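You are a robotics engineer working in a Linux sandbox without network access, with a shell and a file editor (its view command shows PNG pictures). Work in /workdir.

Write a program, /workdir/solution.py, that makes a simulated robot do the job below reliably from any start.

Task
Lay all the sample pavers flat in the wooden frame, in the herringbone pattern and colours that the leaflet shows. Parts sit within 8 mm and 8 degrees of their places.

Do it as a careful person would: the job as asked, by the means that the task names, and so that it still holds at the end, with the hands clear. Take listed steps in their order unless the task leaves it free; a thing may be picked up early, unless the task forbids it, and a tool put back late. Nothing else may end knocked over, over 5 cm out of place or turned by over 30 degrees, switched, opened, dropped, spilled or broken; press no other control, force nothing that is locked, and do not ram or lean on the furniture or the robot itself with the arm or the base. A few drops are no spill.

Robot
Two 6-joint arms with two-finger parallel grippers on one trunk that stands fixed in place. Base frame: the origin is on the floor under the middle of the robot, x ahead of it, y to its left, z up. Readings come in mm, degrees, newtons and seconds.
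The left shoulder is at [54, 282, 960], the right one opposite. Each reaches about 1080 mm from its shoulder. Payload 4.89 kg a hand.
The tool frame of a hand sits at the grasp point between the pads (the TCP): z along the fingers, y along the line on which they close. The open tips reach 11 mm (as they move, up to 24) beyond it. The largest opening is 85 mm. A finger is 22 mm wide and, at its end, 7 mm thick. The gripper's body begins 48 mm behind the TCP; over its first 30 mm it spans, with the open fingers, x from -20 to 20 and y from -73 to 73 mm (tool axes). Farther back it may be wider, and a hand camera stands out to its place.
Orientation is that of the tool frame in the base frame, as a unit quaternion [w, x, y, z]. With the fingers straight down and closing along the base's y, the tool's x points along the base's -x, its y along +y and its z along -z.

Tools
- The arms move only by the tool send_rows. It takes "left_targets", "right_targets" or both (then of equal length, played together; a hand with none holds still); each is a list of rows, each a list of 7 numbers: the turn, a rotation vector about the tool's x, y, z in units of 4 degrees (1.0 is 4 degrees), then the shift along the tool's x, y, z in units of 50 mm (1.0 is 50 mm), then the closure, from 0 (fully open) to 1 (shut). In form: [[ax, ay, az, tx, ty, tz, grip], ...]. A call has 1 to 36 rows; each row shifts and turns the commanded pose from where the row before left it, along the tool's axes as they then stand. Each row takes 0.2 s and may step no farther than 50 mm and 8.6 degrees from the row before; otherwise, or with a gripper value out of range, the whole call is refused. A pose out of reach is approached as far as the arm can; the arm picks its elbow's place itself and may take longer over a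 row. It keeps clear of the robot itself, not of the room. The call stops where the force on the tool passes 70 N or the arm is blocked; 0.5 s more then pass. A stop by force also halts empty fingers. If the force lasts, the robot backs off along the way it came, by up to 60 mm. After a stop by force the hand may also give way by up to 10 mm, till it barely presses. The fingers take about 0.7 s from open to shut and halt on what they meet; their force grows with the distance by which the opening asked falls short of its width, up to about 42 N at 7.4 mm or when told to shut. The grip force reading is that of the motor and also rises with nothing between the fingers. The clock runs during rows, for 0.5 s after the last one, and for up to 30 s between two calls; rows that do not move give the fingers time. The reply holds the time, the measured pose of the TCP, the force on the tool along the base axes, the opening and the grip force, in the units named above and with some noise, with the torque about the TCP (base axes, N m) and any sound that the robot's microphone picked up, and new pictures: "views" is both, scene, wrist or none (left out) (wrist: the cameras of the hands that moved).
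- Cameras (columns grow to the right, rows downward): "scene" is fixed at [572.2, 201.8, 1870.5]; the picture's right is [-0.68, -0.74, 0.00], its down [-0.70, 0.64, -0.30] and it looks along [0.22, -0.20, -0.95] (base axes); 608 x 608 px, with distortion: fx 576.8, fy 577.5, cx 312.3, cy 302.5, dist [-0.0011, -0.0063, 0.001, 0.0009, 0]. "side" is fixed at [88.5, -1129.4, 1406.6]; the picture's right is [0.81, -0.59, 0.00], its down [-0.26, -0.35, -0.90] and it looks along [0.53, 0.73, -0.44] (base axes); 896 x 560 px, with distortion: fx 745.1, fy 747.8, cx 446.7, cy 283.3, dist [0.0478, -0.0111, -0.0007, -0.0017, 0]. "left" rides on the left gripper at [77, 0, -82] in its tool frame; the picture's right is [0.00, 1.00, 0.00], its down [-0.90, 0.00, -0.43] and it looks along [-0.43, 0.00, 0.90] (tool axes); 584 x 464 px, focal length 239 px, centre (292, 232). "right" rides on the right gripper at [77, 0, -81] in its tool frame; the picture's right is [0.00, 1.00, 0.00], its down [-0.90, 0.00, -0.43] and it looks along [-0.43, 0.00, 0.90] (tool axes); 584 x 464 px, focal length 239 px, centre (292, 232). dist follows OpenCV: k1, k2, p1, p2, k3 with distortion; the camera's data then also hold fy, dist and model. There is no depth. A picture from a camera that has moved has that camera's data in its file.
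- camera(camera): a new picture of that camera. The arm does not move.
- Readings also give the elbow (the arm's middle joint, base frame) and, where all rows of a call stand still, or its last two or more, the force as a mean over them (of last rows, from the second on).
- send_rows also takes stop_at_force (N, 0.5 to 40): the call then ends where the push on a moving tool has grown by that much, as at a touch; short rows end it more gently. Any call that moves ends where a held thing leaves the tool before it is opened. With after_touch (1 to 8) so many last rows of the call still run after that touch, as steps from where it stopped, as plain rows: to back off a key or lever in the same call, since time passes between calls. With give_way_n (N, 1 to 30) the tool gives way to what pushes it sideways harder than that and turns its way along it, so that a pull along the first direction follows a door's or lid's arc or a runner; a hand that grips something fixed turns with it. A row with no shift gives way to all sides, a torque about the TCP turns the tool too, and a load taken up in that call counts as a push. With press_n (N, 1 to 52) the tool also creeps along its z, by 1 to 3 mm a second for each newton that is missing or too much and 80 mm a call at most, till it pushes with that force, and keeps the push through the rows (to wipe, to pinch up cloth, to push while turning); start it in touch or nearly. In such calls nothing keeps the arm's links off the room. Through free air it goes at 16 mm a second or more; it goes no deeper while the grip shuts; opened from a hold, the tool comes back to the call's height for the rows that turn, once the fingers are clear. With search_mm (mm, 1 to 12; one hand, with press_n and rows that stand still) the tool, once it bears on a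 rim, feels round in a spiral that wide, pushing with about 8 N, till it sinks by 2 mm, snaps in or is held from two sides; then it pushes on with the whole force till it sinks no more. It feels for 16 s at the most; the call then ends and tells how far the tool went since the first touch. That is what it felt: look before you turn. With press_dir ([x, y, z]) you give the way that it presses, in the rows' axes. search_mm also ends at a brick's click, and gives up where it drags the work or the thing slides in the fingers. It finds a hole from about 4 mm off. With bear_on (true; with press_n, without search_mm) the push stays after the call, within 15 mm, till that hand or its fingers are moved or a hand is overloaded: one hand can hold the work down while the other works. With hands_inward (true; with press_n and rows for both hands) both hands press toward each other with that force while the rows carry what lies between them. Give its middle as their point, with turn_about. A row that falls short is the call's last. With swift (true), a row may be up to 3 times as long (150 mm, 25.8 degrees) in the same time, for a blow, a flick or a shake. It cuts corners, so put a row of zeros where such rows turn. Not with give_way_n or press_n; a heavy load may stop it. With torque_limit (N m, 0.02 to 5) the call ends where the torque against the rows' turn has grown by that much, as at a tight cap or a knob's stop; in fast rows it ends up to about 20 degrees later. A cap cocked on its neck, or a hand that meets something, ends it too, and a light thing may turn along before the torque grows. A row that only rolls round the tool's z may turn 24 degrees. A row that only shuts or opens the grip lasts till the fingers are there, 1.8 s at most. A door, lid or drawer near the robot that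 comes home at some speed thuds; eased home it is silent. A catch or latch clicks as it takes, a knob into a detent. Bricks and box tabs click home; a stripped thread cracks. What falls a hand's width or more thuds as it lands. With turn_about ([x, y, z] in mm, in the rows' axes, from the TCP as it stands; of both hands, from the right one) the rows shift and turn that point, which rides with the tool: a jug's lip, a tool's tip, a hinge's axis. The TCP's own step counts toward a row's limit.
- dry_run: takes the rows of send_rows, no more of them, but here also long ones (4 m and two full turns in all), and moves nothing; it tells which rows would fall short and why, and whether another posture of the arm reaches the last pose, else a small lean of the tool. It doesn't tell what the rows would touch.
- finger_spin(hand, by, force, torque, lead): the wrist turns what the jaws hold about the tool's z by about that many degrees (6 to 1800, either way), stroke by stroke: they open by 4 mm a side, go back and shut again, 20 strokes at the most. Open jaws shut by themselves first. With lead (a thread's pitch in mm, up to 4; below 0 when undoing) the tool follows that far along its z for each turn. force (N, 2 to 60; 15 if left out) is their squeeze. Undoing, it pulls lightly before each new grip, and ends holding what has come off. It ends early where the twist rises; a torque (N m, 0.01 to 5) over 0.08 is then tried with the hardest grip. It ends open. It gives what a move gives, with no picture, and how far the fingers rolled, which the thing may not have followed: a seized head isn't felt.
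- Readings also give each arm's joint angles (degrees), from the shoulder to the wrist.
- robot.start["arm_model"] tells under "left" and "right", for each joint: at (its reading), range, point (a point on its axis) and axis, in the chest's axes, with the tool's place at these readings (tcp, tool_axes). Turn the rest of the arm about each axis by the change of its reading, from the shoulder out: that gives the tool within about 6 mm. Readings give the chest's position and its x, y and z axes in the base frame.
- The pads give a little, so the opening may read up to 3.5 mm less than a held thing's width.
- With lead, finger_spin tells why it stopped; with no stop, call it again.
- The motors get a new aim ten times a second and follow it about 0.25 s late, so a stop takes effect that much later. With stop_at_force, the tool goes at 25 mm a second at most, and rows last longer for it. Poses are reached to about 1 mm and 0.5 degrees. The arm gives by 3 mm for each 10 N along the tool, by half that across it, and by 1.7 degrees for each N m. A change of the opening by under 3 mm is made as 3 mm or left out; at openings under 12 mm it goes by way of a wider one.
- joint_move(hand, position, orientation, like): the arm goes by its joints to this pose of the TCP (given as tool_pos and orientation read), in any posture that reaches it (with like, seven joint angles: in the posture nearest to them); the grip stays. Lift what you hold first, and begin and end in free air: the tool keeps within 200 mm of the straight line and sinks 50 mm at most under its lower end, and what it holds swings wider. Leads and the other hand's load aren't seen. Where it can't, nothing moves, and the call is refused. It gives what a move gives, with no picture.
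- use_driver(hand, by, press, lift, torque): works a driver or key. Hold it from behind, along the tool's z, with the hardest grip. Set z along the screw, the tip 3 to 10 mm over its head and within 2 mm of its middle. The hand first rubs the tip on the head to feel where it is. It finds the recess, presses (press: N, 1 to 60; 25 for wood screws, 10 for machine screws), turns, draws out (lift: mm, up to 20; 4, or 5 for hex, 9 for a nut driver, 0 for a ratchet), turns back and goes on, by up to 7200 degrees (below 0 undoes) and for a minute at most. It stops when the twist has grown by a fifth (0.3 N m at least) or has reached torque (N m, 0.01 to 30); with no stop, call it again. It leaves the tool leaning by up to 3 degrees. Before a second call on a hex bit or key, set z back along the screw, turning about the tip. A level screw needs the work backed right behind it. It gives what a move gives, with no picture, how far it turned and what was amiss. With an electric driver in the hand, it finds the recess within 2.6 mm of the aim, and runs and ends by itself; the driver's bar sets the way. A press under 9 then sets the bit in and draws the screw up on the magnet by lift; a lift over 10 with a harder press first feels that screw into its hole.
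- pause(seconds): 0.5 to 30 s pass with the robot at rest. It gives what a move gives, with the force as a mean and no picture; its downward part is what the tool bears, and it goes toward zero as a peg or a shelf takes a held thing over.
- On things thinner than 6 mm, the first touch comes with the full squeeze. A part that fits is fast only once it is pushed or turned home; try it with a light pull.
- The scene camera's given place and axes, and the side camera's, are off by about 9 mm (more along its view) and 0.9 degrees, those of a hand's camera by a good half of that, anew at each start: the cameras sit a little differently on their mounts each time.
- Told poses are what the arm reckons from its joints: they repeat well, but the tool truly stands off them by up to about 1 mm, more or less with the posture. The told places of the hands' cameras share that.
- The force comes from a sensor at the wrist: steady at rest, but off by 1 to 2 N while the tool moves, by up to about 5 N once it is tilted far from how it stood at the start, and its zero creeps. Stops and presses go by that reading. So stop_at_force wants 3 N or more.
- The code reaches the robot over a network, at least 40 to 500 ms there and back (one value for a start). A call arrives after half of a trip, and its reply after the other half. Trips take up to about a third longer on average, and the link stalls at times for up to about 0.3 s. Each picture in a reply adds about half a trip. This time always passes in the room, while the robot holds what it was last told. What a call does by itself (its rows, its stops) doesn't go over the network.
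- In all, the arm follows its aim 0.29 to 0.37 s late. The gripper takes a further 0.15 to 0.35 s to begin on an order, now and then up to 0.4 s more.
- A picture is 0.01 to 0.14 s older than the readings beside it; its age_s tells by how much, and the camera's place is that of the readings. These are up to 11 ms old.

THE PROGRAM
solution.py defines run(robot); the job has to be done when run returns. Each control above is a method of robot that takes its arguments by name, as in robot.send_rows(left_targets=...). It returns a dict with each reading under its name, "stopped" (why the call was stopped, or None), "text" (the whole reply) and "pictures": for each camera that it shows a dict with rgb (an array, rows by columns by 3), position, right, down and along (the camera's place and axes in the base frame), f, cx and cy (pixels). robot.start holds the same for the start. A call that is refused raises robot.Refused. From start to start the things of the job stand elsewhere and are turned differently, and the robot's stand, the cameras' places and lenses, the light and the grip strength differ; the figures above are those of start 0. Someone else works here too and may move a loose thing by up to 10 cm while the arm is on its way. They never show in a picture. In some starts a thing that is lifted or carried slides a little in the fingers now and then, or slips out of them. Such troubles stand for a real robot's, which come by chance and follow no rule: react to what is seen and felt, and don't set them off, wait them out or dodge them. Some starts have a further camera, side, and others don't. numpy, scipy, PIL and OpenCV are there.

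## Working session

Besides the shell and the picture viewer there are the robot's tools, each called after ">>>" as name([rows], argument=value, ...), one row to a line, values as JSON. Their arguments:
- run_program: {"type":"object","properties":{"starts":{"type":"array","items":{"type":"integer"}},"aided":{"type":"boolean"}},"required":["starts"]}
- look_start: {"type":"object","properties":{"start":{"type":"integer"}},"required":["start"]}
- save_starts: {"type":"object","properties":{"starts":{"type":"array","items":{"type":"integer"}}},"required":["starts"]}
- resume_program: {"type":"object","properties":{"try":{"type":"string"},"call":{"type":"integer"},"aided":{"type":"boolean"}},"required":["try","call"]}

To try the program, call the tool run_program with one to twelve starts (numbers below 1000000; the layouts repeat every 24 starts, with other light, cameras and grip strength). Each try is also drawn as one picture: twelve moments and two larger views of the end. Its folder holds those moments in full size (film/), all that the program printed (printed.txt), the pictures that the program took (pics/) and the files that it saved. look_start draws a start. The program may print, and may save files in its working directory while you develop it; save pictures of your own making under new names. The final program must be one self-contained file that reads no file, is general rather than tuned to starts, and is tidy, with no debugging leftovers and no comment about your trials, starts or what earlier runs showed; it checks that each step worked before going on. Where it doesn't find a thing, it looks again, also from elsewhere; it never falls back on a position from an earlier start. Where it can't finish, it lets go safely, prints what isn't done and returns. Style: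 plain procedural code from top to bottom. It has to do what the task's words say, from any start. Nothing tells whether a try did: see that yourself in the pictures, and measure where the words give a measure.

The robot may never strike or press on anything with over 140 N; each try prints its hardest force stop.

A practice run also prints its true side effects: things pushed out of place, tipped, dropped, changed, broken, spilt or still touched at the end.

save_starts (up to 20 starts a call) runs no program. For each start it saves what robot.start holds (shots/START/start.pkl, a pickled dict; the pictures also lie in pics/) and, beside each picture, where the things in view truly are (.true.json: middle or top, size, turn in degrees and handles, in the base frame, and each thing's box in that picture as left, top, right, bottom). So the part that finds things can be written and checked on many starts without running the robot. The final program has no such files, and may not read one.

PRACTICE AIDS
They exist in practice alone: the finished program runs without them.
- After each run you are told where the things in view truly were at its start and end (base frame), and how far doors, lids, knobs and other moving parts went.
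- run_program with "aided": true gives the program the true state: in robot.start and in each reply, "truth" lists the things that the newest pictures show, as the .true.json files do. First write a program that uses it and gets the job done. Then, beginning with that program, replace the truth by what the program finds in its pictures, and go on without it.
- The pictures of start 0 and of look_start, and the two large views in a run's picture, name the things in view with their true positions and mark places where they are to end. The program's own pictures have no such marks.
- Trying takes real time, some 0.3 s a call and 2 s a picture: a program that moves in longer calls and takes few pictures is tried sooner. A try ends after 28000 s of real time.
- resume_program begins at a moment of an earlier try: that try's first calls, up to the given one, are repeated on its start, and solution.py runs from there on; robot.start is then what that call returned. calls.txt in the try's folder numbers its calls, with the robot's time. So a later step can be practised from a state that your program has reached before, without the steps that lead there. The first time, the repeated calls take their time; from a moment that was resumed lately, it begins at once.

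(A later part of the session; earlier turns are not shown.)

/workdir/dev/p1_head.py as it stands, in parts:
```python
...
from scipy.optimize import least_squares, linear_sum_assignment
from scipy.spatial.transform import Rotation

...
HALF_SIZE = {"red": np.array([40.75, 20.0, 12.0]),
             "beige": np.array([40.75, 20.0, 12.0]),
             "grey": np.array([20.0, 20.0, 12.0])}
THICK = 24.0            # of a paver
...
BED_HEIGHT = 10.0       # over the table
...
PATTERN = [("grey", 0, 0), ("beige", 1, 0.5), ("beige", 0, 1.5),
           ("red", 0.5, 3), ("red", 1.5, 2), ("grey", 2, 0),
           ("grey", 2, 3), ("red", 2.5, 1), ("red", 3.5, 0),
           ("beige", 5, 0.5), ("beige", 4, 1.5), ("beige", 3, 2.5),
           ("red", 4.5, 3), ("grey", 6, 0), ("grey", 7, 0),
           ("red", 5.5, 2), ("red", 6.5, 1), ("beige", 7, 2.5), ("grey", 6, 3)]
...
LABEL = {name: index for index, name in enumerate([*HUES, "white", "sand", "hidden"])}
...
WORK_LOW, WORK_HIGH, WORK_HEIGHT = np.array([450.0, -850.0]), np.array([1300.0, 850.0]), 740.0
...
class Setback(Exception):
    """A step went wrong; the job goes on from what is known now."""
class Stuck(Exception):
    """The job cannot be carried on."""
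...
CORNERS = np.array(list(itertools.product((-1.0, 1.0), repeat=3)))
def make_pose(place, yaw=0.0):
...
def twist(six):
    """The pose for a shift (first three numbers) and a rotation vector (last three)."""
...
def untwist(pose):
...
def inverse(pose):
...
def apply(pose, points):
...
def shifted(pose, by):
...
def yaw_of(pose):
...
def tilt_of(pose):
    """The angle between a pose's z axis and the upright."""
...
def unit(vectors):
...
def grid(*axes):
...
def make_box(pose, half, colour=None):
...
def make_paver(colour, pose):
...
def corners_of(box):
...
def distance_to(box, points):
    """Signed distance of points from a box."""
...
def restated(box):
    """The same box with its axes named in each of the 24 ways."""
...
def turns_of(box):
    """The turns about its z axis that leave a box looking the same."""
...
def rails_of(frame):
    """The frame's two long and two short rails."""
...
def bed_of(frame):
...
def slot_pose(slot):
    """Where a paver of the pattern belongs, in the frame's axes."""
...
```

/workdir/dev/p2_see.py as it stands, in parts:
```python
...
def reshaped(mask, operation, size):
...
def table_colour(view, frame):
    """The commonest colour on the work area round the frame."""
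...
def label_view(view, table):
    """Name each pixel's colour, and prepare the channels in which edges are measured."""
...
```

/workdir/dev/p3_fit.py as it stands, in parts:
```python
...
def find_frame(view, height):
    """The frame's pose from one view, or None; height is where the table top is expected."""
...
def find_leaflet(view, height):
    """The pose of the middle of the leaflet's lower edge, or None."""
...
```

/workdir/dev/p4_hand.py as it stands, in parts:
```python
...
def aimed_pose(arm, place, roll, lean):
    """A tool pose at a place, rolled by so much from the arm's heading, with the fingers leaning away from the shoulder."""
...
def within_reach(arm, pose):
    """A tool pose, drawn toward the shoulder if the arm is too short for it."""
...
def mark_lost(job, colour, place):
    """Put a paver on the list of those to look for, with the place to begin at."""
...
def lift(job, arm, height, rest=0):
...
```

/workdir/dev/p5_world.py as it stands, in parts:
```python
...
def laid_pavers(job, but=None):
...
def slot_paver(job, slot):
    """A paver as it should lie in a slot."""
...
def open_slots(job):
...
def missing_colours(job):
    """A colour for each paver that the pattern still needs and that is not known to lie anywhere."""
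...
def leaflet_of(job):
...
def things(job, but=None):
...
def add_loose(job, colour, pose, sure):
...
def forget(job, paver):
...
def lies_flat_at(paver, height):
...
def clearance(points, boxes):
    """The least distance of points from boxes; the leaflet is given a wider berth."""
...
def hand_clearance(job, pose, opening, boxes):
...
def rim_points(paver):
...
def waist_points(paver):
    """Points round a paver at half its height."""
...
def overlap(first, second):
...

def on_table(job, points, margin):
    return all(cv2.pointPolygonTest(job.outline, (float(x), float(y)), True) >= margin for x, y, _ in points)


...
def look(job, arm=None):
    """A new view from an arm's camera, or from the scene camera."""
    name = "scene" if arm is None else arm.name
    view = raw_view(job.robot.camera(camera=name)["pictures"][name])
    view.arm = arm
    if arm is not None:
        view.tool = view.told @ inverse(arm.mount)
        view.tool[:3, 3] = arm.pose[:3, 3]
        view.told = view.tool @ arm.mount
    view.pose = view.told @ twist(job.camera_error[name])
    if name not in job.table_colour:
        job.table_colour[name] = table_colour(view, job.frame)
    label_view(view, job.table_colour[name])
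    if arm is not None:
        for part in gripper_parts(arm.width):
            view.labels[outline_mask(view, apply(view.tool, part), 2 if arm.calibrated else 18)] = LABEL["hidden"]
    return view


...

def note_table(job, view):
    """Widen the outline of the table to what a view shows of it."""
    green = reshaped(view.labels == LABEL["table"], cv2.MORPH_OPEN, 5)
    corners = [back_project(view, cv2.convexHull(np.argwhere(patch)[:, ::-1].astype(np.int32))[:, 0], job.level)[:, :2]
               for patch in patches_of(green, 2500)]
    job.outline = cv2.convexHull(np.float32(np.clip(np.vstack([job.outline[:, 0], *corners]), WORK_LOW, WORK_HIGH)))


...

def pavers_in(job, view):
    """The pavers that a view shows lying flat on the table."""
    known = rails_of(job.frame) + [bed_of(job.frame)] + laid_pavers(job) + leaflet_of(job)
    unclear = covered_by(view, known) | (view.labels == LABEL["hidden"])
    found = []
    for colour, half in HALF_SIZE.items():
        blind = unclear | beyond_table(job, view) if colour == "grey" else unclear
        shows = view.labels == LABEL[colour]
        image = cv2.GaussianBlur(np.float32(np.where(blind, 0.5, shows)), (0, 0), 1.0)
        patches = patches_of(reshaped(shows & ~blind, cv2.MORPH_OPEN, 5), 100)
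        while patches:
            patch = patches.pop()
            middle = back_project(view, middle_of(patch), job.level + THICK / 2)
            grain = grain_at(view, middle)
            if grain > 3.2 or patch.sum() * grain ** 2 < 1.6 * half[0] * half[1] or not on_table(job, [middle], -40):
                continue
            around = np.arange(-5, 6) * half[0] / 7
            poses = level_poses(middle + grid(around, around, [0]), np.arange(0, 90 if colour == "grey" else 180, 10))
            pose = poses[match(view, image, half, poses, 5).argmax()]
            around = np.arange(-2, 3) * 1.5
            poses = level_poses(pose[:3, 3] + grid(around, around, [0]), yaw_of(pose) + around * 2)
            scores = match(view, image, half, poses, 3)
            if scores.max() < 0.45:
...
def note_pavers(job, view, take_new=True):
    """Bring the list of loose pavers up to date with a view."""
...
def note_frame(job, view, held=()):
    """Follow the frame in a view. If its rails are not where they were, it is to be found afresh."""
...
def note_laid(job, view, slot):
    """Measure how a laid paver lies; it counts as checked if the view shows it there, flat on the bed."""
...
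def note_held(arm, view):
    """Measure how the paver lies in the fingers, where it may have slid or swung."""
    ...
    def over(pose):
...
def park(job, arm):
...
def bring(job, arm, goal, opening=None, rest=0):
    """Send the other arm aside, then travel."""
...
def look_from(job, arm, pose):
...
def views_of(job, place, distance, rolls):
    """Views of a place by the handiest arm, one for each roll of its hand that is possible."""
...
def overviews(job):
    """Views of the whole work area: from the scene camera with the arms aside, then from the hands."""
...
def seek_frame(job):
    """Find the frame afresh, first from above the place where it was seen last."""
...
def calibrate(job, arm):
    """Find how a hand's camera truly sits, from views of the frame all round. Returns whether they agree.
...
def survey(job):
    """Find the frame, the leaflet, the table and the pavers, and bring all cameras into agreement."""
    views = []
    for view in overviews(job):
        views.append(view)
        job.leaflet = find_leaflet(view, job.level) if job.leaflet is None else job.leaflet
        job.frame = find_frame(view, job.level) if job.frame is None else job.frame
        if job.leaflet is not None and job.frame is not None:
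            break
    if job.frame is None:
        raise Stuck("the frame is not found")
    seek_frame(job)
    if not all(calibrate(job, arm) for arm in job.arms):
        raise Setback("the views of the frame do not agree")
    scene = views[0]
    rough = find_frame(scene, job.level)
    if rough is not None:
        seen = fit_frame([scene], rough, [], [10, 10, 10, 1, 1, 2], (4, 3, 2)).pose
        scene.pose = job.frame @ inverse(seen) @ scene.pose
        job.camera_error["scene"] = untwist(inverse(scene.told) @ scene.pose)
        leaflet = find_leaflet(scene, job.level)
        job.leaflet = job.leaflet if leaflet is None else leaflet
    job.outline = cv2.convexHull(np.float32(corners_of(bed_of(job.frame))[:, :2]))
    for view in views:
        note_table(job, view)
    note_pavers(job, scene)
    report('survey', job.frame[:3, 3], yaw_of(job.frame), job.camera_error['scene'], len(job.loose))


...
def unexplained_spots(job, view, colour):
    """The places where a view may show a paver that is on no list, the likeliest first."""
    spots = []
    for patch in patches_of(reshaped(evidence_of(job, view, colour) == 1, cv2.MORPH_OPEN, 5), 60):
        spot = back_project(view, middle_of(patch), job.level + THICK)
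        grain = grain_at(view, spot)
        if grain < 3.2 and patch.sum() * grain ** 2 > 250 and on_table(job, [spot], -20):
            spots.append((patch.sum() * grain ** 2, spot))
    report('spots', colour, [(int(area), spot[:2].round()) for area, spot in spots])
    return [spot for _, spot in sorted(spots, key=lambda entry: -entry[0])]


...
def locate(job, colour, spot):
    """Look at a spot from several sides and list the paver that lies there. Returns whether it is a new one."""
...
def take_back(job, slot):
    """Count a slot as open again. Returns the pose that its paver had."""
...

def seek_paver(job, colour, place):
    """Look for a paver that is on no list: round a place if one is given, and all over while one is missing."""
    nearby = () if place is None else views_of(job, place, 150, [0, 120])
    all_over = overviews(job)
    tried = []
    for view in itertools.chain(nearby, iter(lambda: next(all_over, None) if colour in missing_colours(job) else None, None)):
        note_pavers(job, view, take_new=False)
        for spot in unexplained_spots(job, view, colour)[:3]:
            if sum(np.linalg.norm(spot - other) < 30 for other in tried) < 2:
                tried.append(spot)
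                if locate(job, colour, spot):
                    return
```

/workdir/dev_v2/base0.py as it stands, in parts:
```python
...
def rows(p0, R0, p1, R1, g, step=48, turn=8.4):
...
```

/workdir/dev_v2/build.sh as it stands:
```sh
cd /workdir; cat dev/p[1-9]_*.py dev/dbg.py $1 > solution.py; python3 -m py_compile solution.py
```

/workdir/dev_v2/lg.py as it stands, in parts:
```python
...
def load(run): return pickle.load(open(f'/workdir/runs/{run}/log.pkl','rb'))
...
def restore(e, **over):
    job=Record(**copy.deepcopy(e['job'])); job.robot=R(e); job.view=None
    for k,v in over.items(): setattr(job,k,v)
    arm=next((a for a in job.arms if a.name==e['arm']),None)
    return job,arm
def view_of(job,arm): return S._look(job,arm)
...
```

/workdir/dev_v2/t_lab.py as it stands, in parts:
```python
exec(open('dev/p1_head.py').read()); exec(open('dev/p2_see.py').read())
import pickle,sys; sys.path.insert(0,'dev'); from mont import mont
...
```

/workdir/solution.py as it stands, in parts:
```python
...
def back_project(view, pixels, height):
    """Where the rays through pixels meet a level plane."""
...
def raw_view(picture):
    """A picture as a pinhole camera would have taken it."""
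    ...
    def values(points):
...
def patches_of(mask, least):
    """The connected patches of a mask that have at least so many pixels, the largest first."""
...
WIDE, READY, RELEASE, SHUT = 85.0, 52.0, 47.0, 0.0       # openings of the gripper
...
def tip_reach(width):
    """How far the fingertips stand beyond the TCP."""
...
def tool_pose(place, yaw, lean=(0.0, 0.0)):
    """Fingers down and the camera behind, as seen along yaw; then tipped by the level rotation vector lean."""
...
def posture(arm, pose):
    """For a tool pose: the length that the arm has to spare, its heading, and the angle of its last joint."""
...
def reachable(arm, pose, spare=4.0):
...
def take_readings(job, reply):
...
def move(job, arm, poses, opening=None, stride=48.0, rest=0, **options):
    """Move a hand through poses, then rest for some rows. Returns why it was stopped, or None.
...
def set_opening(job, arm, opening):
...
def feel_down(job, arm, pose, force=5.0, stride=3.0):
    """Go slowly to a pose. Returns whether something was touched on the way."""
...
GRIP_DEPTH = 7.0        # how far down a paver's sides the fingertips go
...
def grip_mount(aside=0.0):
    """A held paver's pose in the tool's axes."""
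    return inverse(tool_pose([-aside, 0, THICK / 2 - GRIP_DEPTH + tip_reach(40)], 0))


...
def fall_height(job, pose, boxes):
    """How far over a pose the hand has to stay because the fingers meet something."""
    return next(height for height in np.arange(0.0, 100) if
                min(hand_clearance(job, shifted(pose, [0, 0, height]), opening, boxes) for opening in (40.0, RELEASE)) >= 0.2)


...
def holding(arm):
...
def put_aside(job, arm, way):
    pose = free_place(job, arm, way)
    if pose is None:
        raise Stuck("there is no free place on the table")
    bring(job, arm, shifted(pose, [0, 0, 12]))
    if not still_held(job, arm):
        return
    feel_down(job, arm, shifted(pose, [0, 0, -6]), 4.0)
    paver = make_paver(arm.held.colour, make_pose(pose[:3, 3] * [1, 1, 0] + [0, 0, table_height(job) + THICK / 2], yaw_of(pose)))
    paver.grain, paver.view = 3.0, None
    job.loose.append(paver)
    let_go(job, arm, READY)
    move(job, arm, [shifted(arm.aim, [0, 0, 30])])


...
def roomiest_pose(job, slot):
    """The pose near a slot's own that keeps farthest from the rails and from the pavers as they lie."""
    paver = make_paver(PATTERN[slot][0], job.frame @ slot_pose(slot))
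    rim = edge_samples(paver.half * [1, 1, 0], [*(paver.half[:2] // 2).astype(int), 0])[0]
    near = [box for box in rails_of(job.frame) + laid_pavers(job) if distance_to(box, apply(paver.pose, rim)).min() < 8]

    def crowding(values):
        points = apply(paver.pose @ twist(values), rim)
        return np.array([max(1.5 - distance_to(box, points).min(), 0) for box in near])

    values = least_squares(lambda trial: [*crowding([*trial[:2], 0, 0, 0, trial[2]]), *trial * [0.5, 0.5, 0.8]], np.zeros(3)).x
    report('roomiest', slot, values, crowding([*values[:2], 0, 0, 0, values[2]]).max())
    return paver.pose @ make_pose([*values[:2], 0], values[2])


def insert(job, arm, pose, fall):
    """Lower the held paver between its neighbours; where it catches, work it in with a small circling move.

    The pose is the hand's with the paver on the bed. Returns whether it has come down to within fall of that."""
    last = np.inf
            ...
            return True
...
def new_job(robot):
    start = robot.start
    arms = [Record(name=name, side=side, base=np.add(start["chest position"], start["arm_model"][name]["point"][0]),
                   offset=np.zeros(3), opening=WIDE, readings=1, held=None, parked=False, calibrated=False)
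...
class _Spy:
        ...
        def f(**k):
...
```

```bash
cd /workdir/dev; python3 - <<'E'
def sub(path, old, new, count=1):
    s=open(path).read(); assert old in s, (path, old); open(path,'w').write(s.replace(old,new,count))
p='p5_world.py'
sub(p,'''def on_table(job, points, margin):
    return all(cv2.pointPolygonTest(job.outline, (float(x), float(y)), True) >= margin for x, y, _ in points)
''','''def table_margin(job, points):
    """How far points lie inside the table's outline."""
    return -(points[..., :2] @ job.outline.equations[:, :2].T + job.outline.equations[:, 2]).max(-1)
''')
s=open(p).read()
a=s.index('def note_table'); b=s.index('def pavers_in')
s=s[:a]+'''def table_outline(job, views):
    """The convex outline of what the views show of the table top."""
    corners = [corners_of(bed_of(job.frame))]
    for view in views:
        for patch in patches_of(reshaped(view.labels == LABEL["table"], cv2.MORPH_OPEN, 5), 2500):
            corners.append(back_project(view, cv2.convexHull(np.argwhere(patch)[:, ::-1].astype(np.int32))[:, 0], job.level))
    return ConvexHull(np.clip(np.vstack(corners)[:, :2], WORK_LOW, WORK_HIGH))


def beyond_table(job, view):
    """The pixels that do not look onto the table."""
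    pixels = np.moveaxis(np.indices(view.labels.shape)[::-1], 0, -1)
    return table_margin(job, back_project(view, pixels, job.level)) < 0


'''+s[b:]
s=s.replace('not on_table(job, [middle], -40)','table_margin(job, middle) < -40').replace('on_table(job, [spot], -20)','table_margin(job, spot) > -20')
s=s.replace('''    job.outline = cv2.convexHull(np.float32(corners_of(bed_of(job.frame))[:, :2]))
    for view in views:
        note_table(job, view)
''','''    job.outline = table_outline(job, views)
''')
a=s.index('def seek_paver')
s=s[:a]+'''def search_views(job, colour, place):
    if place is not None:
        yield from views_of(job, place, 150, [0, 120])
    if colour in missing_colours(job):
        yield from overviews(job)


def seek_paver(job, colour, place):
    """Look for a paver that is on no list: round a place if one is given, and all over if one is missing."""
    tried = []
    for view in search_views(job, colour, place):
        note_pavers(job, view, take_new=False)
        for spot in unexplained_spots(job, view, colour)[:3]:
            if sum(np.linalg.norm(spot - other) < 30 for other in tried) < 2:
                tried.append(spot)
                if locate(job, colour, spot):
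                    return
    report('NOTFOUND', colour, place)
    job.unfound = len(missing_colours(job))
'''
open(p,'w').write(s)
sub('p1_head.py','from scipy.spatial.transform','from scipy.spatial import ConvexHull\nfrom scipy.spatial.transform')
E
cat > p6_act.py <<'E'

# ---------------------------------------------------------------- planning

OFF_CENTRE = 15.0       # a long paver is held this far from its middle if that frees the fingers of its neighbours
TOPPLE = 45.0           # a paver that stood on its side is set down at this slant, so that it falls flat


def grip_mount(half, aside=0.0, pitch=0.0):
    """A held paver's pose in the tool's axes."""
    return inverse(twist([-aside, 0, half[2] - GRIP_DEPTH, 0, pitch, 0]) @ tool_pose([0, 0, tip_reach(2 * half[1])], 0))


def held_flat(paver):
    """Whether the fingers have a paver by its sides rather than by its faces."""
    return paver.half[2] == THICK / 2


def ready_opening(paver):
    return 2 * paver.half[1] + 12


def failures_near(job, place):
    return sum(np.linalg.norm((pose[:3, 3] - place)[:2]) < 45 for pose in job.failures)


def grip_for(job, arm, paver, mount, boxes, spare, room):
    """How an arm best takes a paver by its upper edge, with length to spare and room round the hand; or None."""
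    options = []
    for turn in turns_of(paver):
        pose = paver.pose @ turn @ inverse(mount)
        above = pose @ make_pose([0, 0, -GRIP_DEPTH - 8])
        if reachable(arm, pose, spare) and reachable(arm, above, 2):
            free = hand_clearance(job, pose, ready_opening(paver), boxes)
            if free >= room:
                tried = sum(np.abs(untwist(inverse(pose) @ failed)).max() < 10 for failed in job.failures)
                options.append(Record(arm=arm, pose=pose, above=above, held=make_box(mount, paver.half, paver.colour), shift=None,
                                      cost=abs(posture(arm, pose)[2]) / 20 - min(free, 8) + 40 * tried))
    return min(options, key=lambda option: option.cost, default=None)


def any_grip(job, paver, way):
    """How to take a paver however it lies, if possible in the way that it is to be laid; or None."""
    boxes = things(job, but=paver)
    options = []
    for seat in restated(paver):
        if seat.pose[2, 2] < 0.5 or seat.half[1] > 25 or not (held_flat(seat) or seat.half[1] == THICK / 2):
            continue
        asides = (0, OFF_CENTRE, -OFF_CENTRE, 28, -28) if seat.half[0] > 30 else (0,)
        for arm, aside, pitch in itertools.product(job.arms, asides, (0, 15, -15, 30, -30)):
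            grip = grip_for(job, arm, seat, grip_mount(seat.half, aside, pitch), boxes, 6.0, 2.0)
            if grip is not None and tilt_of(grip.pose) < 55:
                direct = held_flat(seat) and pitch == 0 and aside == way.aside and arm.name in way.arms
                grip.cost += tilt_of(grip.pose) / 5 + abs(pitch) / 3 + abs(aside) / 5 + 20 * (not held_flat(seat)) - 8 * direct
                options.append(grip)
    return min(options, key=lambda option: option.cost, default=None)


def fall_height(job, pose, boxes):
    """How far over a pose the hand has to stay because the fingers meet something."""
    return next((height for height in range(60) if
                 min(hand_clearance(job, shifted(pose, [0, 0, height]), opening, boxes) for opening in (40.0, RELEASE)) >= 0.2), 60)


def setting_poses(job, arm, target, held):
    """The tool poses with which an arm can set a held paver down at a target."""
    poses = [target @ turn @ inverse(held.pose) for turn in turns_of(held)]
    return [pose for pose in poses if reachable(arm, pose) and reachable(arm, shifted(pose, [0, 0, 40]), 2)
            and hand_clearance(job, pose, READY, leaflet_of(job)) > 0]


def laying_pose(job, arm, slot, held, boxes):
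    """The best tool pose for laying a held paver in a slot, and the height from which the paver then has to fall."""
    options = [Record(pose=pose, fall=fall_height(job, pose, boxes)) for pose in setting_poses(job, arm, job.frame @ slot_pose(slot), held)]
    return min(options, key=lambda option: (option.fall // 4, abs(posture(arm, option.pose)[2])), default=Record(pose=None, fall=np.inf))


def way_to_lay(job, slot):
    """How far from its middle a paver for a slot is best held, the arms that can lay it so, and how far it falls."""
    colour = PATTERN[slot][0]
    boxes = rails_of(job.frame) + [slot_paver(job, number) for number in {*range(slot), *job.laid} - {slot}]
    ways = []
    for aside in (0.0,) if colour == "grey" else (0.0, OFF_CENTRE):
        held = make_paver(colour, grip_mount(HALF_SIZE[colour], aside))
        falls = {arm.name: laying_pose(job, arm, slot, held, boxes).fall for arm in job.arms}
        least = min(falls.values())
        ways.append(Record(aside=aside, mount=held.pose, arms=[name for name, fall in falls.items() if fall < least + 3], fall=least))
    return min(ways, key=lambda way: way.fall + way.aside / 5)


def pressing_plan(job, paver, shift, boxes):
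    """How shut fingertips, as little leaned as will do, can press on a paver and slide it by a shift; or None."""
    top = paver.pose[:3, 3] + [0, 0, 1 / np.max(np.abs(paver.pose[2, :3]) / paver.half)]
    for arm in sorted(job.arms, key=lambda arm: np.linalg.norm(top - arm.base) + 100 * arm.parked):
        for lean, roll in itertools.product(range(0, 50, 5), (0, 40, -40, 155, -155, 90, -90, 130, -130)):
            pose = aimed_pose(arm, top, roll, lean)
            pads = apply(pose, grid([-11, 11], [-7.5, 7.5], [tip_reach(SHUT)]))
            pose = shifted(pose, top - pads[pads[:, 2] < pads[:, 2].min() + 0.5].mean(0))
            if all(reachable(arm, trial, 8) and hand_clearance(job, shifted(trial, [0, 0, 6]), SHUT, boxes) > 3
                   for trial in (shifted(pose, part * shift) for part in np.linspace(0, 1, 5))):
                return Record(arm=arm, pose=pose, shift=shift)
    return None


def sliding_plan(job, paver, way, spare, room):
    """The shortest straight slide after which a paver can be gripped, best by an arm that can lay it; or None."""
    boxes = things(job, but=paver)
    waist = waist_points(paver)
    berth = min(clearance(waist, boxes) - 0.5, 6.0)
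    options = []
    for angle in np.radians(np.arange(0, 360, 10)):
        for length in range(10, 330, 10):
            shift = length * np.array([np.cos(angle), np.sin(angle), 0])
            moved = make_paver(paver.colour, shifted(paver.pose, shift))
            if clearance(waist + shift, boxes) < berth or table_margin(job, waist + shift).min() < 5 \
                    or any(length > cost + 60 for cost, _ in options):
                break
            able = {arm.name for arm in job.arms if grip_for(job, arm, moved, way.mount, boxes, spare, room)}
            if able:
                options.append((length + (0 if able & set(way.arms) else 200), shift))
            if able & set(way.arms):
                break
    plans = (pressing_plan(job, paver, shift, boxes) for _, shift in sorted(options, key=lambda option: option[0])[:8])
    return next(filter(None, plans), None)


def table_grips(job, paver, way):
    """The grips that the arms have on a paver on the table; they need more leeway where a grip has failed before."""
    failures = failures_near(job, paver.pose[:3, 3]) // 2
    grips = (grip_for(job, arm, paver, way.mount, things(job, but=paver), 6.0 + 12 * failures, 2.5 + 4 * failures) for arm in job.arms)
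    return list(filter(None, grips))


def plan_for(job, paver, way):
    """How to take a paver from the table, or else how to slide it to where it can be taken; or None."""
    grips = table_grips(job, paver, way)
    if grips:
        return min(grips, key=lambda grip: (grip.arm.name not in way.arms, grip.arm.parked))
    failures = failures_near(job, paver.pose[:3, 3]) // 2
    return sliding_plan(job, paver, way, 18.0 + 12 * failures, 7.0 + 4 * failures)


def pavers_for(job, slot):
    """The loose pavers of a slot's colour, first those that leave the fewest to be passed from arm to arm."""
    colour = PATTERN[slot][0]
    pavers = [paver for paver in job.loose if paver.colour == colour]
    slots = [number for number in open_slots(job) if PATTERN[number][0] == colour]
    costs = np.zeros((len(pavers), len(slots)))
    for i, paver in enumerate(pavers):
        able = {grip.arm.name for grip in table_grips(job, paver, job.ways[slot])}
        nearest = min(job.arms, key=lambda arm: np.linalg.norm(paver.pose[:3, 3] - arm.base))
        costs[i] = [0.0 if (able or {nearest.name}) & set(job.ways[number].arms) else 3.0 for number in slots]
        costs[i, 0] += 0.3 * (not able) + np.linalg.norm(paver.pose[:3, 3] - job.frame[:3, 3]) / 5000 \
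            + 2 * failures_near(job, paver.pose[:3, 3])

    def total(i):
        rest = np.delete(np.delete(costs, i, 0), 0, 1)
        return costs[i, 0] + rest[linear_sum_assignment(rest)].sum()

    return [pavers[i] for i in sorted(range(len(pavers)), key=total)]


def free_place(job, arm, way):
    """A tool pose that sets the held paver on a free part of the table, where it can be taken in a given way; or None."""
    boxes, takers = things(job), [taker for taker in job.arms if taker.name in way.arms]
    spots = grid(np.arange(WORK_LOW[0], WORK_HIGH[0], 12.0), np.arange(WORK_LOW[1], WORK_HIGH[1], 12.0), [job.level + THICK / 2])
    free = np.min([distance_to(box, spots) for box in boxes] + [table_margin(job, spots)], axis=0)
    spots = spots[(free > 36) & (np.linalg.norm((spots - arm.base)[:, :2], axis=1) < 910)]
    spots = spots[np.argsort(np.linalg.norm(spots - arm.pose[:3, 3], axis=1))]
    for room, wanted in ((25.0, takers), (16.0, takers), (16.0, [arm])):
        near = np.any([np.linalg.norm((spots - taker.base)[:, :2], axis=1) < 910 for taker in wanted], axis=0)
        for spot, yaw in itertools.product(spots[near], (90, 0, 45, 135)):
            paver = make_paver(arm.held.colour, make_pose(spot, yaw))
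            waist = waist_points(paver)
            if min(table_margin(job, waist).min() - 10, clearance(waist, boxes)) < room \
                    or not any(grip_for(job, taker, paver, way.mount, boxes, 14.0, 6.0) for taker in wanted):
                continue
            targets = [paver.pose @ twist([0, 0, 0, slant, 0, 0]) for slant in ((0,) if held_flat(arm.held) else (TOPPLE, -TOPPLE))]
            targets = [shifted(target, [0, 0, job.level - apply(target, CORNERS * arm.held.half)[:, 2].min()]) for target in targets]
            poses = [pose for target in targets for pose in setting_poses(job, arm, target, arm.held)
                     if hand_clearance(job, pose, ready_opening(arm.held), boxes) > 4]
            if poses:
                return min(poses, key=lambda pose: abs(posture(arm, pose)[2]))
    return None


def roomiest_pose(job, slot):
    """The pose near a slot's own that keeps farthest from the rails and from the pavers as they lie."""
    paver = slot_paver(job, slot)
    waist = waist_points(make_paver(paver.colour, np.eye(4)))
    near = [box for box in rails_of(job.frame) + laid_pavers(job) if distance_to(box, apply(paver.pose, waist)).min() < 8]

    def strains(trial):
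        points = apply(paver.pose @ make_pose([*trial[:2], 0], trial[2]), waist)
        return [max(1.5 - distance_to(box, points).min(), 0) for box in near] + list(trial * [0.5, 0.5, 0.8])

    x, y, yaw = least_squares(strains, np.zeros(3)).x
    return paver.pose @ make_pose([x, y, 0], yaw)


def misfit(job, slot, paver):
    """How far the corners of a paver lie from those of a slot."""
    wanted = corners_of(slot_paver(job, slot))
    return np.linalg.norm(corners_of(paver)[:, None] - wanted, axis=2).min(1).max()


def lies_well(job, slot, paver):
    """Whether a paver lies near enough to its slot and leaves the open slots free.

    The demand grows where the next paver did not go in, and shrinks where the paver has been set right before."""
    others = [number for number in open_slots(job) if number != slot]
    waist = waist_points(paver)
    intrusion = max([-distance_to(slot_paver(job, number), waist).min() + min(job.catches[number] // 2, 1) for number in others],
                    default=0.0)
    return misfit(job, slot, paver) < 6.5 and intrusion < 1.5 + job.corrections[slot] // 2


# ---------------------------------------------------------------- handling

def fail(job, arm, reason):
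    """Note where a step failed, lift the hand and give the step up."""
    job.failures.append(arm.pose)
    lift(job, arm, 30)
    raise Setback(reason)


def press(job, plan, force):
    """Press on a paver's top with shut fingers and slide it. Returns how far over the expected height it is."""
    arm = plan.arm
    bring(job, arm, shifted(plan.pose, [0, 0, 14]), SHUT, rest=2)
    if not feel_down(job, arm, shifted(plan.pose, [0, 0, -8]), force):
        fail(job, arm, "no paver was felt under the fingers")
    height = arm.pose[2, 3] - plan.pose[2, 3]
    if plan.shift.any():
        down = (arm.aim[:3, :3].T @ [0, 0, -1]).tolist()
        move(job, arm, [shifted(arm.aim, plan.shift)], stride=8.0, press_n=6, press_dir=down)
    report('press', height, plan.shift, arm.force)
    lift(job, arm, 25)
    return height


def slide(job, paver, plan):
    paver.sure, paver.grain = False, 3.0
    press(job, plan, 4.0)
    paver.pose = shifted(paver.pose, plan.shift)


def pick(job, paver, grip):
    """Take a paver by its upper edge, lift it and see how it is held."""
    arm, opening = grip.arm, ready_opening(grip.held)
    bring(job, arm, grip.above, opening, rest=1)
    forget(job, paver)
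    feel_down(job, arm, grip.pose)
    if np.linalg.norm((arm.pose - grip.pose)[:3, 3]) > 2.5:
        mark_lost(job, paver.colour, paver.pose[:3, 3])
        fail(job, arm, "the fingers met something on the way to a paver")
    set_opening(job, arm, SHUT)
    if not holding(arm, grip.held):
        mark_lost(job, paver.colour, paver.pose[:3, 3])
        set_opening(job, arm, min(max(opening, arm.width + 8), WIDE))
        fail(job, arm, "the fingers missed a paver")
    arm.held = Record(**vars(grip.held), sure=True, catches=0)
    arm.held.pose = arm.held.pose.copy()
    arm.held.pose[[0, 2], 3] = apply(inverse(arm.pose), paver.pose[:3, 3])[[0, 2]]
    lift(job, arm, THICK + BED_HEIGHT + 12, rest=2)
    note_held(arm, look(job, arm))


def let_go(job, arm, opening):
    arm.held = None
    set_opening(job, arm, opening)


def put_aside(job, arm, way):
    """Set the held paver down on a free part of the table."""
    held, pose = arm.held, free_place(job, arm, way)
    if pose is None:
        raise Stuck("there is no free place on the table")
    report('aside', held.colour, held.half, held.sure, pose[:3, 3], tilt_of(pose))
    bring(job, arm, shifted(pose, [0, 0, 14 if held.sure else 40]))
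    feel_down(job, arm, shifted(pose, [0, 0, -8]), 4.0)
    left = arm.pose @ held.pose
    if held.sure and held_flat(held):
        add_loose(job, held.colour, make_pose([*left[:2, 3], job.level + THICK / 2], yaw_of(left)), sure=False)
    else:
        mark_lost(job, held.colour, left[:3, 3])
    let_go(job, arm, ready_opening(held) + (0 if held_flat(held) else 16))
    move(job, arm, [arm.aim @ make_pose([0, 0, -30])])


def insert(job, arm, pose, fall):
    """Lower the held paver between its neighbours; where it catches, work it in with a small circling move.

    The pose is the hand's with the paver on the bed. Returns whether it has come down to within fall of that."""
    last = np.inf
    for force in (5.0, 7.0, 10.0, 13.0, 16.0):
        feel_down(job, arm, shifted(pose, [0, 0, fall - 3]), force, 1.5)
        height = arm.pose[2, 3] - pose[2, 3]
        report('down' if height < fall + 2.5 else 'CATCH', height, fall, (arm.pose - pose)[:2, 3], arm.force, arm.width)
        if height < fall + 2.5:
            return True
        if height > last - 0.5:
            return False
        last = height
        corners = [(0, 1), (1, 1), (1, -1), (-1, -1), (-1, 1), (0, 1), (0, 0)]
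        move(job, arm, [shifted(pose, [*job.frame[:2, :2] @ corner * 1.8, height - 0.3 * number])
                        for number, corner in enumerate(corners)], stride=1.3)
    return False


def pose_to_lay(job, arm, slot):
    """The tool pose with which the held paver can be laid in a slot as things stand, or None."""
    held, target = arm.held, slot_paver(job, slot)
    if held.colour != target.colour or not (held.sure and held_flat(held)) or tilt_of(held.pose) > 6 or held.catches > 1 \
            or job.unchecked or job.lost or any(distance_to(target, rim_points(paver)).min() < 0 for paver in job.loose):
        return None
    laying = laying_pose(job, arm, slot, held, things(job))
    return laying.pose if laying.fall <= max(job.ways[slot].fall + 3, 9 if arm.name in job.ways[slot].arms else 0) else None


def lay(job, arm, slot, pose):
    """Lower the held paver into its slot, let it go and look how it lies."""
    held = arm.held
    bring(job, arm, shifted(pose, [0, 0, THICK + 8]), rest=2)
    view = look(job, arm)
    note_held(arm, view)
    note_frame(job, view, [make_paver(held.colour, view.tool @ held.pose)])
    pose = pose_to_lay(job, arm, slot)
    if pose is None or not job.frame_known:
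        return
    turn = inverse(job.frame @ slot_pose(slot)) @ pose @ held.pose
    pose = roomiest_pose(job, slot) @ turn @ inverse(held.pose)
    move(job, arm, [shifted(pose, [0, 0, THICK + 3])], rest=1)
    fall = fall_height(job, pose, things(job))
    if not insert(job, arm, pose, fall):
        held.catches += 1
        job.catches[slot] += 1
        if held.catches > 1:
            job.unchecked = {number for number, paver in zip(job.laid, laid_pavers(job))
                             if distance_to(paver, pose[:3, 3]) < 90}
        move(job, arm, [shifted(arm.aim, [0, 0, 10]), shifted(pose, [0, 0, THICK + 8])])
        raise Setback("a paver did not go into its place")
    if fall > 3:
        lift(job, arm, 1.0)
    released = inverse(job.frame) @ arm.pose @ held.pose @ inverse(turn)
    report('release', slot, fall, untwist(inverse(slot_pose(slot)) @ released)[[0, 1, 2, 5]], arm.force)
    job.laid[slot] = make_pose([*released[:2, 3], THICK / 2], yaw_of(released))
    job.unchecked.add(slot)
    let_go(job, arm, RELEASE)
    lift(job, arm, 14)
    if fall > 3:
        tamp(job, slot)
    view = look_from(job, arm, within_reach(arm, shifted(pose, [0, 0, 45])))
    note_frame(job, view)
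    note_laid(job, view, slot)


def tamp(job, slot):
    """Press down a paver that was let go above the bed, and feel that it is down."""
    paver = make_paver(PATTERN[slot][0], job.frame @ job.laid[slot])
    plan = pressing_plan(job, paver, np.zeros(3), things(job))
    if plan is not None and press(job, plan, 10.0) > 3:
        mark_lost(job, paver.colour, take_back(job, slot)[:3, 3])
        raise Setback("a paver stands proud of the others")


# ---------------------------------------------------------------- the steps of the job

def fetch(job, slot):
    """Look closely at a paver for a slot, then pick it up or slide it to where it can be picked up."""
    way = job.ways[slot]
    chosen, plan = next(((paver, plan) for paver in pavers_for(job, slot) for plan in [plan_for(job, paver, way)] if plan),
                        (None, None))
    if plan is None:
        raise Stuck(f"no {PATTERN[slot][0]} paver can be found and reached")
    note_pavers(job, look_from(job, plan.arm, within_reach(plan.arm, shifted(plan.pose, [0, 0, 55]))))
    paver = next((paver for paver in job.loose if paver.colour == chosen.colour and overlap(paver, chosen)), None)
    if paver is None or not paver.sure:
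        report('UNSURE', chosen.colour, chosen.pose[:3, 3], paver and (getattr(paver, 'score', 0), getattr(paver, 'share', 0), paver.grain))
        forget(job, paver)
        if chosen.colour in missing_colours(job):
            mark_lost(job, chosen.colour, chosen.pose[:3, 3])
        return
    plan = plan_for(job, paver, way)
    if plan is None:
        job.failures.append(paver.pose)
        raise Setback("a paver can be neither gripped nor slid")
    report('plan', slot, plan.arm.name, paver.colour, paver.pose[:3, 3], yaw_of(paver.pose), getattr(paver, 'score', 0), getattr(paver, 'share', 0), plan.shift)
    if plan.shift is None:
        pick(job, paver, plan)
    else:
        slide(job, paver, plan)


def way_for(job, colour):
    """The way in which the next paver of a colour is to be laid."""
    slots = [slot for slot in open_slots(job) + list(job.laid) if PATTERN[slot][0] == colour]
    return job.ways[slots[0]]


def deliver(job, arm):
    """Lay the held paver in the next slot, or put it aside if that cannot be done."""
    slots = open_slots(job)
    pose = pose_to_lay(job, arm, slots[0]) if slots else None
    if pose is None:
        put_aside(job, arm, way_for(job, arm.held.colour))
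    else:
        lay(job, arm, slots[0], pose)


def retrieve(job, paver):
    """Deal with a loose paver that lies in the frame, on something or on its side."""
    way, on_bed = way_for(job, paver.colour), lies_flat_at(paver, job.frame[2, 3])
    slot = next((slot for slot in open_slots(job) if on_bed and slot <= max(job.laid, default=-1) + 1
                 and PATTERN[slot][0] == paver.colour and misfit(job, slot, paver) < 14), None)
    if slot is None or not lies_well(job, slot, paver):
        grip = any_grip(job, paver, way)
        report('retrieve', paver.colour, slot, grip and (grip.arm.name, grip.held.half, untwist(grip.held.pose)[[0, 2]], tilt_of(grip.held.pose), tilt_of(grip.pose)))
        if grip is not None:
            return pick(job, paver, grip)
        if slot is None:
            plan = sliding_plan(job, paver, way, 10.0, 2.2)
        else:
            shift = (slot_paver(job, slot).pose - paver.pose)[:3, 3]
            plan = pressing_plan(job, paver, shift + 1.5 * unit(shift), things(job, but=paver))
            job.corrections[slot] += 1
        if plan is None:
            raise Stuck(f"a {paver.colour} paver lies where it can be neither gripped nor slid")
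        forget(job, paver)
        mark_lost(job, paver.colour, paver.pose[:3, 3] + plan.shift)
        return slide(job, paver, plan)
    forget(job, paver)
    job.laid[slot] = inverse(job.frame) @ paver.pose


def inspect(job):
    """Look at the first laid paver that is unchecked, and with it at those round it."""
    slot = min(job.unchecked)
    place = (job.frame @ job.laid[slot])[:3, 3]
    for view in views_of(job, place, 85, [0, 90, -90]):
        note_frame(job, view)
        if not job.frame_known:
            return
        for number in sorted(job.unchecked):
            if np.linalg.norm((job.frame @ job.laid[number])[:3, 3] - place) < 70:
                note_laid(job, view, number)
        if slot not in job.unchecked:
            return
    report('NOTLAID', slot)
    mark_lost(job, PATTERN[slot][0], take_back(job, slot)[:3, 3])


def take_step(job):
    """Do the most pressing thing. Returns False once all pavers are laid and have been looked over."""
    carrier = next((arm for arm in job.arms if arm.held is not None), None)
    astray = [paver for paver in job.loose if not lies_flat_at(paver, job.level)]
    crooked = [slot for slot, paver in zip(job.laid, laid_pavers(job)) if not lies_well(job, slot, paver)]
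    missing = missing_colours(job)
    if job.ways is None:
        survey(job)
        job.ways = [way_to_lay(job, slot) for slot in range(len(PATTERN))]
        report('ways', [(int(way.aside), ''.join(name[0] for name in way.arms), way.fall) for way in job.ways])
    elif not job.frame_known:
        report('FRAME')
        seek_frame(job)
        job.ways = [way_to_lay(job, slot) for slot in range(len(PATTERN))]
        job.unchecked = set(job.laid)
    elif carrier is not None:
        deliver(job, carrier)
    elif job.lost:
        lost = job.lost.pop()
        seek_paver(job, lost.colour, lost.place)
    elif astray:
        retrieve(job, max(astray, key=lambda paver: paver.pose[2, 3]))
    elif job.unchecked:
        inspect(job)
    elif crooked:
        report('CROOKED', crooked[-1], untwist(inverse(slot_pose(crooked[-1])) @ job.laid[crooked[-1]])[[0, 1, 5]])
        job.corrections[crooked[-1]] += 1
        add_loose(job, PATTERN[crooked[-1]][0], take_back(job, crooked[-1]), sure=True)
    elif len(missing) > job.unfound:
        seek_paver(job, missing[0], None)
    elif open_slots(job):
        job.looked_over = False
        slot = open_slots(job)[0]
        if all(paver.colour != PATTERN[slot][0] for paver in job.loose):
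            seek_paver(job, PATTERN[slot][0], None)
            if all(paver.colour != PATTERN[slot][0] for paver in job.loose):
                raise Stuck(f"a {PATTERN[slot][0]} paver is not found")
        else:
            fetch(job, slot)
    elif not job.looked_over:
        job.looked_over, job.unchecked = True, set(job.laid)
    else:
        return False
    return True


def new_job(robot):
    start = robot.start
    arms = [Record(name=name, side=side, base=np.add(start["chest position"], start["arm_model"][name]["point"][0]),
                   offset=np.zeros(3), opening=WIDE, readings=1, held=None, parked=False, calibrated=False)
            for name, side in (("right", -1), ("left", 1))]
    job = Record(robot=robot, arms=arms, table_colour={}, camera_error={name: np.zeros(6) for name in ("left", "right", "scene")},
                 level=WORK_HEIGHT, outline=None, leaflet=None, frame=None, frame_known=False, ways=None,
                 loose=[], laid={}, unchecked=set(), looked_over=False, lost=[], unfound=0,
                 failures=[], catches=Counter(), corrections=Counter())
    take_readings(job, start)
    for arm in arms:
        arm.aim = arm.pose
        arm.mount = inverse(arm.pose) @ raw_view(start["pictures"][arm.name]).told
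    return job


def work(job):
    for _ in range(400):
        try:
            if not take_step(job):
                return
        except (Setback, job.robot.Refused) as reason:
            print("Setback:", reason)
            report('setback', str(reason))
    raise Stuck("too many steps went wrong")


def clear_hands(job):
    """Set down whatever is still held, and take both arms aside."""
    for arm in sorted(job.arms, key=lambda arm: arm.held is None):
        try:
            if arm.held is not None:
                feel_down(job, arm, shifted(arm.aim, [0, 0, job.level - arm.aim[2, 3]]))
                let_go(job, arm, ready_opening(arm.held))
            park(job, arm)
        except (Setback, job.robot.Refused) as reason:
            print(f"The {arm.name} arm is not parked:", reason)


def run(robot):
    job = new_job(robot)
    try:
        work(job)
        print("All pavers are laid.")
    except Stuck as reason:
        print(f"Not done: {reason}; {len(open_slots(job))} of {len(PATTERN)} pavers are not laid.")
    clear_hands(job)
E
cat > dbg.py <<'E'


# ---- development logging
import pickle as _pk, time as _tm, traceback as _tb, copy as _cp
np.set_printoptions(precision=2, suppress=True, linewidth=220, legacy='1.25') if np.__version__ >= '2' else np.set_printoptions(precision=2, suppress=True, linewidth=220)
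_LOG = []; _J = {}; _HOOK = []
_OUT = open('log.txt', 'w') if __name__ != 'solution' or not __import__('os').environ.get('OFFLINE') else __import__('sys').stdout
def _r(x):
    if isinstance(x, (float, np.floating)): return round(float(x), 2)
    if isinstance(x, np.ndarray): return np.round(x, 1).tolist() if abs(x).max() > 100 else np.round(x, 2).tolist()
    if isinstance(x, (list, tuple)): return type(x)(_r(y) for y in x)
    return x
def report(*a):
    print('[%d]' % _J.get('n', 0), *[_r(x) for x in a], file=_OUT, flush=True)
class _Spy:
    def __init__(s, r): s._r = r; s.start = r.start; s.Refused = r.Refused
    def raw(s, n, **k):
        r = getattr(s._r, n)(**k); _J['n'] = _J.get('n', 0) + 1; _J['truth'] = r.get('truth', _J.get('truth')); _J['t'] = r.get('time', _J.get('t'))
        if n == 'camera': _J['pic'] = r['pictures'][k['camera']]
        if r.get('stopped') and 'as much as was asked' not in r['stopped']: report('STOPPED', r['stopped'][:200])
        for line in r['text'].split('\n'):
            if any(w in line for w in ('sound', 'thud', 'heard', 'short')): report('TEXT', line[:200])
        return r
    def __getattr__(s, n):
        return lambda **k: _HOOK[0](s, n, k) if _HOOK else s.raw(n, **k)
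_look = look
def look(job, arm=None):
    v = _look(job, arm)
    st = {k: _cp.deepcopy(x) for k, x in vars(job).items() if k not in ('robot',)}
    pic = dict(_J['pic']); pic['rgb'] = cv2.imencode('.png', np.ascontiguousarray(pic['rgb']))[1]
    who = [f.name for f in _tb.extract_stack()[:-1] if f.name not in ('look_from', 'views_of', 'search_views')][-1]
    _LOG.append(dict(n=_J['n'], who=who, arm=arm and arm.name, pic=pic, job=st, truth=_J.get('truth')))
    return v
_pose_in = pose_in
def pose_in(job, views, colour, spot):
    if _LOG: _LOG[-1]['locate'] = (len(views), colour, spot)
    return _pose_in(job, views, colour, spot)
_new_job = new_job
def new_job(robot):
    _J['job'] = _new_job(robot); return _J['job']
_run = run
def run(robot):
    t = _tm.time(); c = _tm.process_time()
    try: _run(_Spy(robot))
    except Exception: report('CRASH', _tb.format_exc()); raise
    finally:
        _pk.dump(_LOG, open('log.pkl', 'wb')); print('real %.0f cpu %.0f robot %.0f' % (_tm.time() - t, _tm.process_time() - c, _J.get('t') or 0))
E
cat > x_drop.py <<'E'


# ---- development: open the fingers on purpose in mid-carry, to practise the recovery
import random as _rd
_DROP = 0.5
def _drop(spy, n, k):
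    job = _J['job']
    if 'rng' not in _J: _J['rng'] = _rd.Random(int(job.arms[0].pose[0, 3] * 10)); _J['drops'] = 0
    rng = _J['rng']
    arm = next((a for a in job.arms if a.held is not None), None)
    names = [f.name for f in _tb.extract_stack()]
    if n != 'send_rows' or arm is None or 'travel' not in names or 'lay' not in names or arm.name + '_targets' not in k: return spy.raw(n, **k)
    key = arm.name + '_targets'; rows = k[key]
    if len(rows) < 5 or rng.random() > _DROP or _J['drops'] >= 16: return spy.raw(n, **k)
    _J['drops'] += 1
    cut = rng.randint(max(0, len(rows) - 12), len(rows) - 4)
    new = rows[:cut] + [[*r[:6], 0.35] for r in rows[cut:cut + 4]]
    spy.raw(n, **{key: new})
    r = spy.raw(n, **{key: [[0, 0, 0, 0, 0, -0.4, 0.35], [0, 0, 0, 0, 0, 0, 1.0], [0, 0, 0, 0, 0, 0, 1.0], [0, 0, 0, 0, 0, 0, 1.0]]})
    report('DROP', arm.held.colour, cut, len(rows))
    return dict(r, stopped='the held thing left the tool')
_HOOK.append(_drop)
E
sed -i 's/; job.view=None//' lg.py
sh build.sh; cd ..; python3 -m pyflakes solution.py 2>/dev/null | head; wc -l solution.py
```

```text
1778 solution.py
```

```bash
cd /workdir; cat > dev/t_new.py <<'E'
import sys; sys.path.insert(0,'/workdir/dev')
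from lg import *
import json,time
errs=[]
for s in range(40):
    d=pickle.load(open(f'shots/{s}/start.pkl','rb'))
    v=raw_view(d['pictures']['scene']); v.arm=None; label_view(v,table_colour(v,None))
    f=find_frame(v,740)
    t=[x for x in json.load(open(f'shots/{s}/pics/000_scene.true.json'))['things'] if 'frame' in x['name']]
    if f is None: print(s,'none'); continue
    errs.append([*(f[:2,3]-t[0]['centre'][:2]),yaw_of(f)] if t else [0,0,yaw_of(f)])
print(np.array(errs).T.round(0))
for run in ('008_start1','008_start2','008_start3','008_start4'):
    L=load(run); cal=[e for e in L if e['who']=='calibrate']
    job,arm=restore(cal[0],level=740.,lost=[],outline=None)
    v=view_of(job,arm); f=find_frame(v,740); print(run,'wrist frame',f[:3,3],yaw_of(f),'leaflet',find_leaflet(v,740))
    for pert in ([0,0,0],[8,8,0],[-8,8,6],[0,-10,-8]):
        job.frame=shifted(f,pert); job.level=740.; job.camera_error['right']=np.zeros(6); arm.calibrated=False
        it=iter(cal[:6])
        def lf(j,a,p):
            jj,aa=restore(next(it),level=740.); return view_of(jj,aa)
        S.look_from=lf; S.hand_clearance=lambda *a:100; S.reachable=lambda *a:True
        calibrate(job,arm); print('   ',job.frame[:3,3])
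E
python3 dev/t_new.py
```

```text
[[  0.   0.   0.   0.   0.   0.   0.   0.   0.   0.   0.   0.   0.   0.   0.   0.   0.   0.   0.   0.   0.   0.   0.   0.   0.   0.   0.   0.   0.   0.   0.   0.   0.   0.   0.   0.   0.   0.   0.   0.]
 [  0.   0.   0.   0.   0.   0.   0.   0.   0.   0.   0.   0.   0.   0.   0.   0.   0.   0.   0.   0.   0.   0.   0.   0.   0.   0.   0.   0.   0.   0.   0.   0.   0.   0.   0.   0.   0.   0.   0.   0.]
 [-90. -90. -90. -90. -89. -90. -90. -90. -90. -90. -90. -90. -90. -91. -90. -90. -90. -90. -91. -89. -89. -90. -90. -90. -91. -90. -90. -90. -90. -90. -90. -91. -90. -90. -89. -90. -90. -90. -90.  90.]]
008_start1 wrist frame [798.12 -55.04 750.  ] -90.23581473524618 leaflet None
[0] calibrated right [-0.2, 0.49, -5.4, 0.27, 0.15, -0.05, -3.34, 4.87, 0.28, 0.22] 0.85 0.15
    [794.78 -50.17 750.28]
[0] calibrated right [-0.2, 0.49, -5.4, 0.27, 0.15, -0.05, -11.34, -3.13, 0.28, 0.22] 0.85 0.15
    [794.78 -50.17 750.28]
[0] calibrated right [-0.21, 0.49, -5.4, 0.27, 0.15, -0.05, 4.66, -3.13, -5.71, 0.22] 0.85 0.15
    [794.78 -50.17 750.29]
[0] calibrated right [-0.21, 0.49, -5.4, 0.27, 0.15, -0.05, -3.34, 14.87, 8.28, 0.22] 0.85 0.16
    [794.78 -50.17 750.28]
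008_start2 wrist frame [792.09   5.   750.  ] -90.35233395036838 leaflet None
[0] calibrated right [-2.94, 2.11, 4.59, 0.12, -0.27, -0.49, 2.78, -5.14, -0.41, 0.35] 0.9 0.15
    [794.87  -0.14 749.59]
[0] calibrated right [-2.99, 1.9, 4.35, 0.06, -0.28, -0.45, -5.18, 6.05, -0.19, 0.3] 0.74 0.15
    [794.92  19.05 749.81]
[0] calibrated right [5.15, -10.29, 8.64, 0.29, 0.22, -1.51, -0.47, -3.29, -15.7, 1.49] 0.6 0.11
    [784.09  13.   756.  ]
[0] calibrated right [-2.94, 2.11, 4.59, 0.12, -0.27, -0.49, 2.78, 4.86, 7.59, 0.35] 0.9 0.15
    [794.87  -0.14 749.59]
008_start3 wrist frame [ 789.62 -109.96  750.  ] -89.65530388447738 leaflet None
[0] calibrated right [3.76, 4.72, -2.36, -0.35, 0.1, 0.44, 4.76, 9.01, -0.43, -0.28] 0.9 0.22
    [ 794.38 -100.95  749.57]
[0] calibrated right [3.75, 4.75, -2.37, -0.34, 0.1, 0.44, -3.25, 1.01, -0.41, -0.28] 0.9 0.22
    [ 794.37 -100.95  749.59]
[0] calibrated right [-6.86, -3.32, -5.77, -0.42, 0.33, 0.38, 4.21, -7.99, -9.23, -0.07] 0.62 0.2
    [ 785.83 -109.96  746.77]
[0] calibrated right [3.76, 4.73, -2.37, -0.35, 0.1, 0.44, 4.76, 19.01, 7.58, -0.28] 0.9 0.22
    [ 794.38 -100.95  749.58]
008_start4 wrist frame [ 798.92 -159.56  750.  ] -90.37596070093144 leaflet None
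[0] calibrated right [5.1, -1.12, -7.52, -0.07, 0.13, -0.44, -4.41, 9.99, 0.31, 0.49] 0.88 0.14
    [ 794.51 -149.57  750.31]
[0] calibrated right [5.1, -1.13, -7.52, -0.07, 0.13, -0.44, -12.41, 1.99, 0.31, 0.49] 0.88 0.14
    [ 794.51 -149.57  750.31]
[0] calibrated right [5.1, -1.12, -7.53, -0.07, 0.13, -0.44, 3.6, 1.99, -5.69, 0.49] 0.88 0.14
    [ 794.51 -149.57  750.31]
[0] calibrated right [5.1, -1.12, -7.53, -0.08, 0.13, -0.44, -4.41, 20.0, 8.31, 0.49] 0.88 0.14
    [ 794.51 -149.57  750.31]
```

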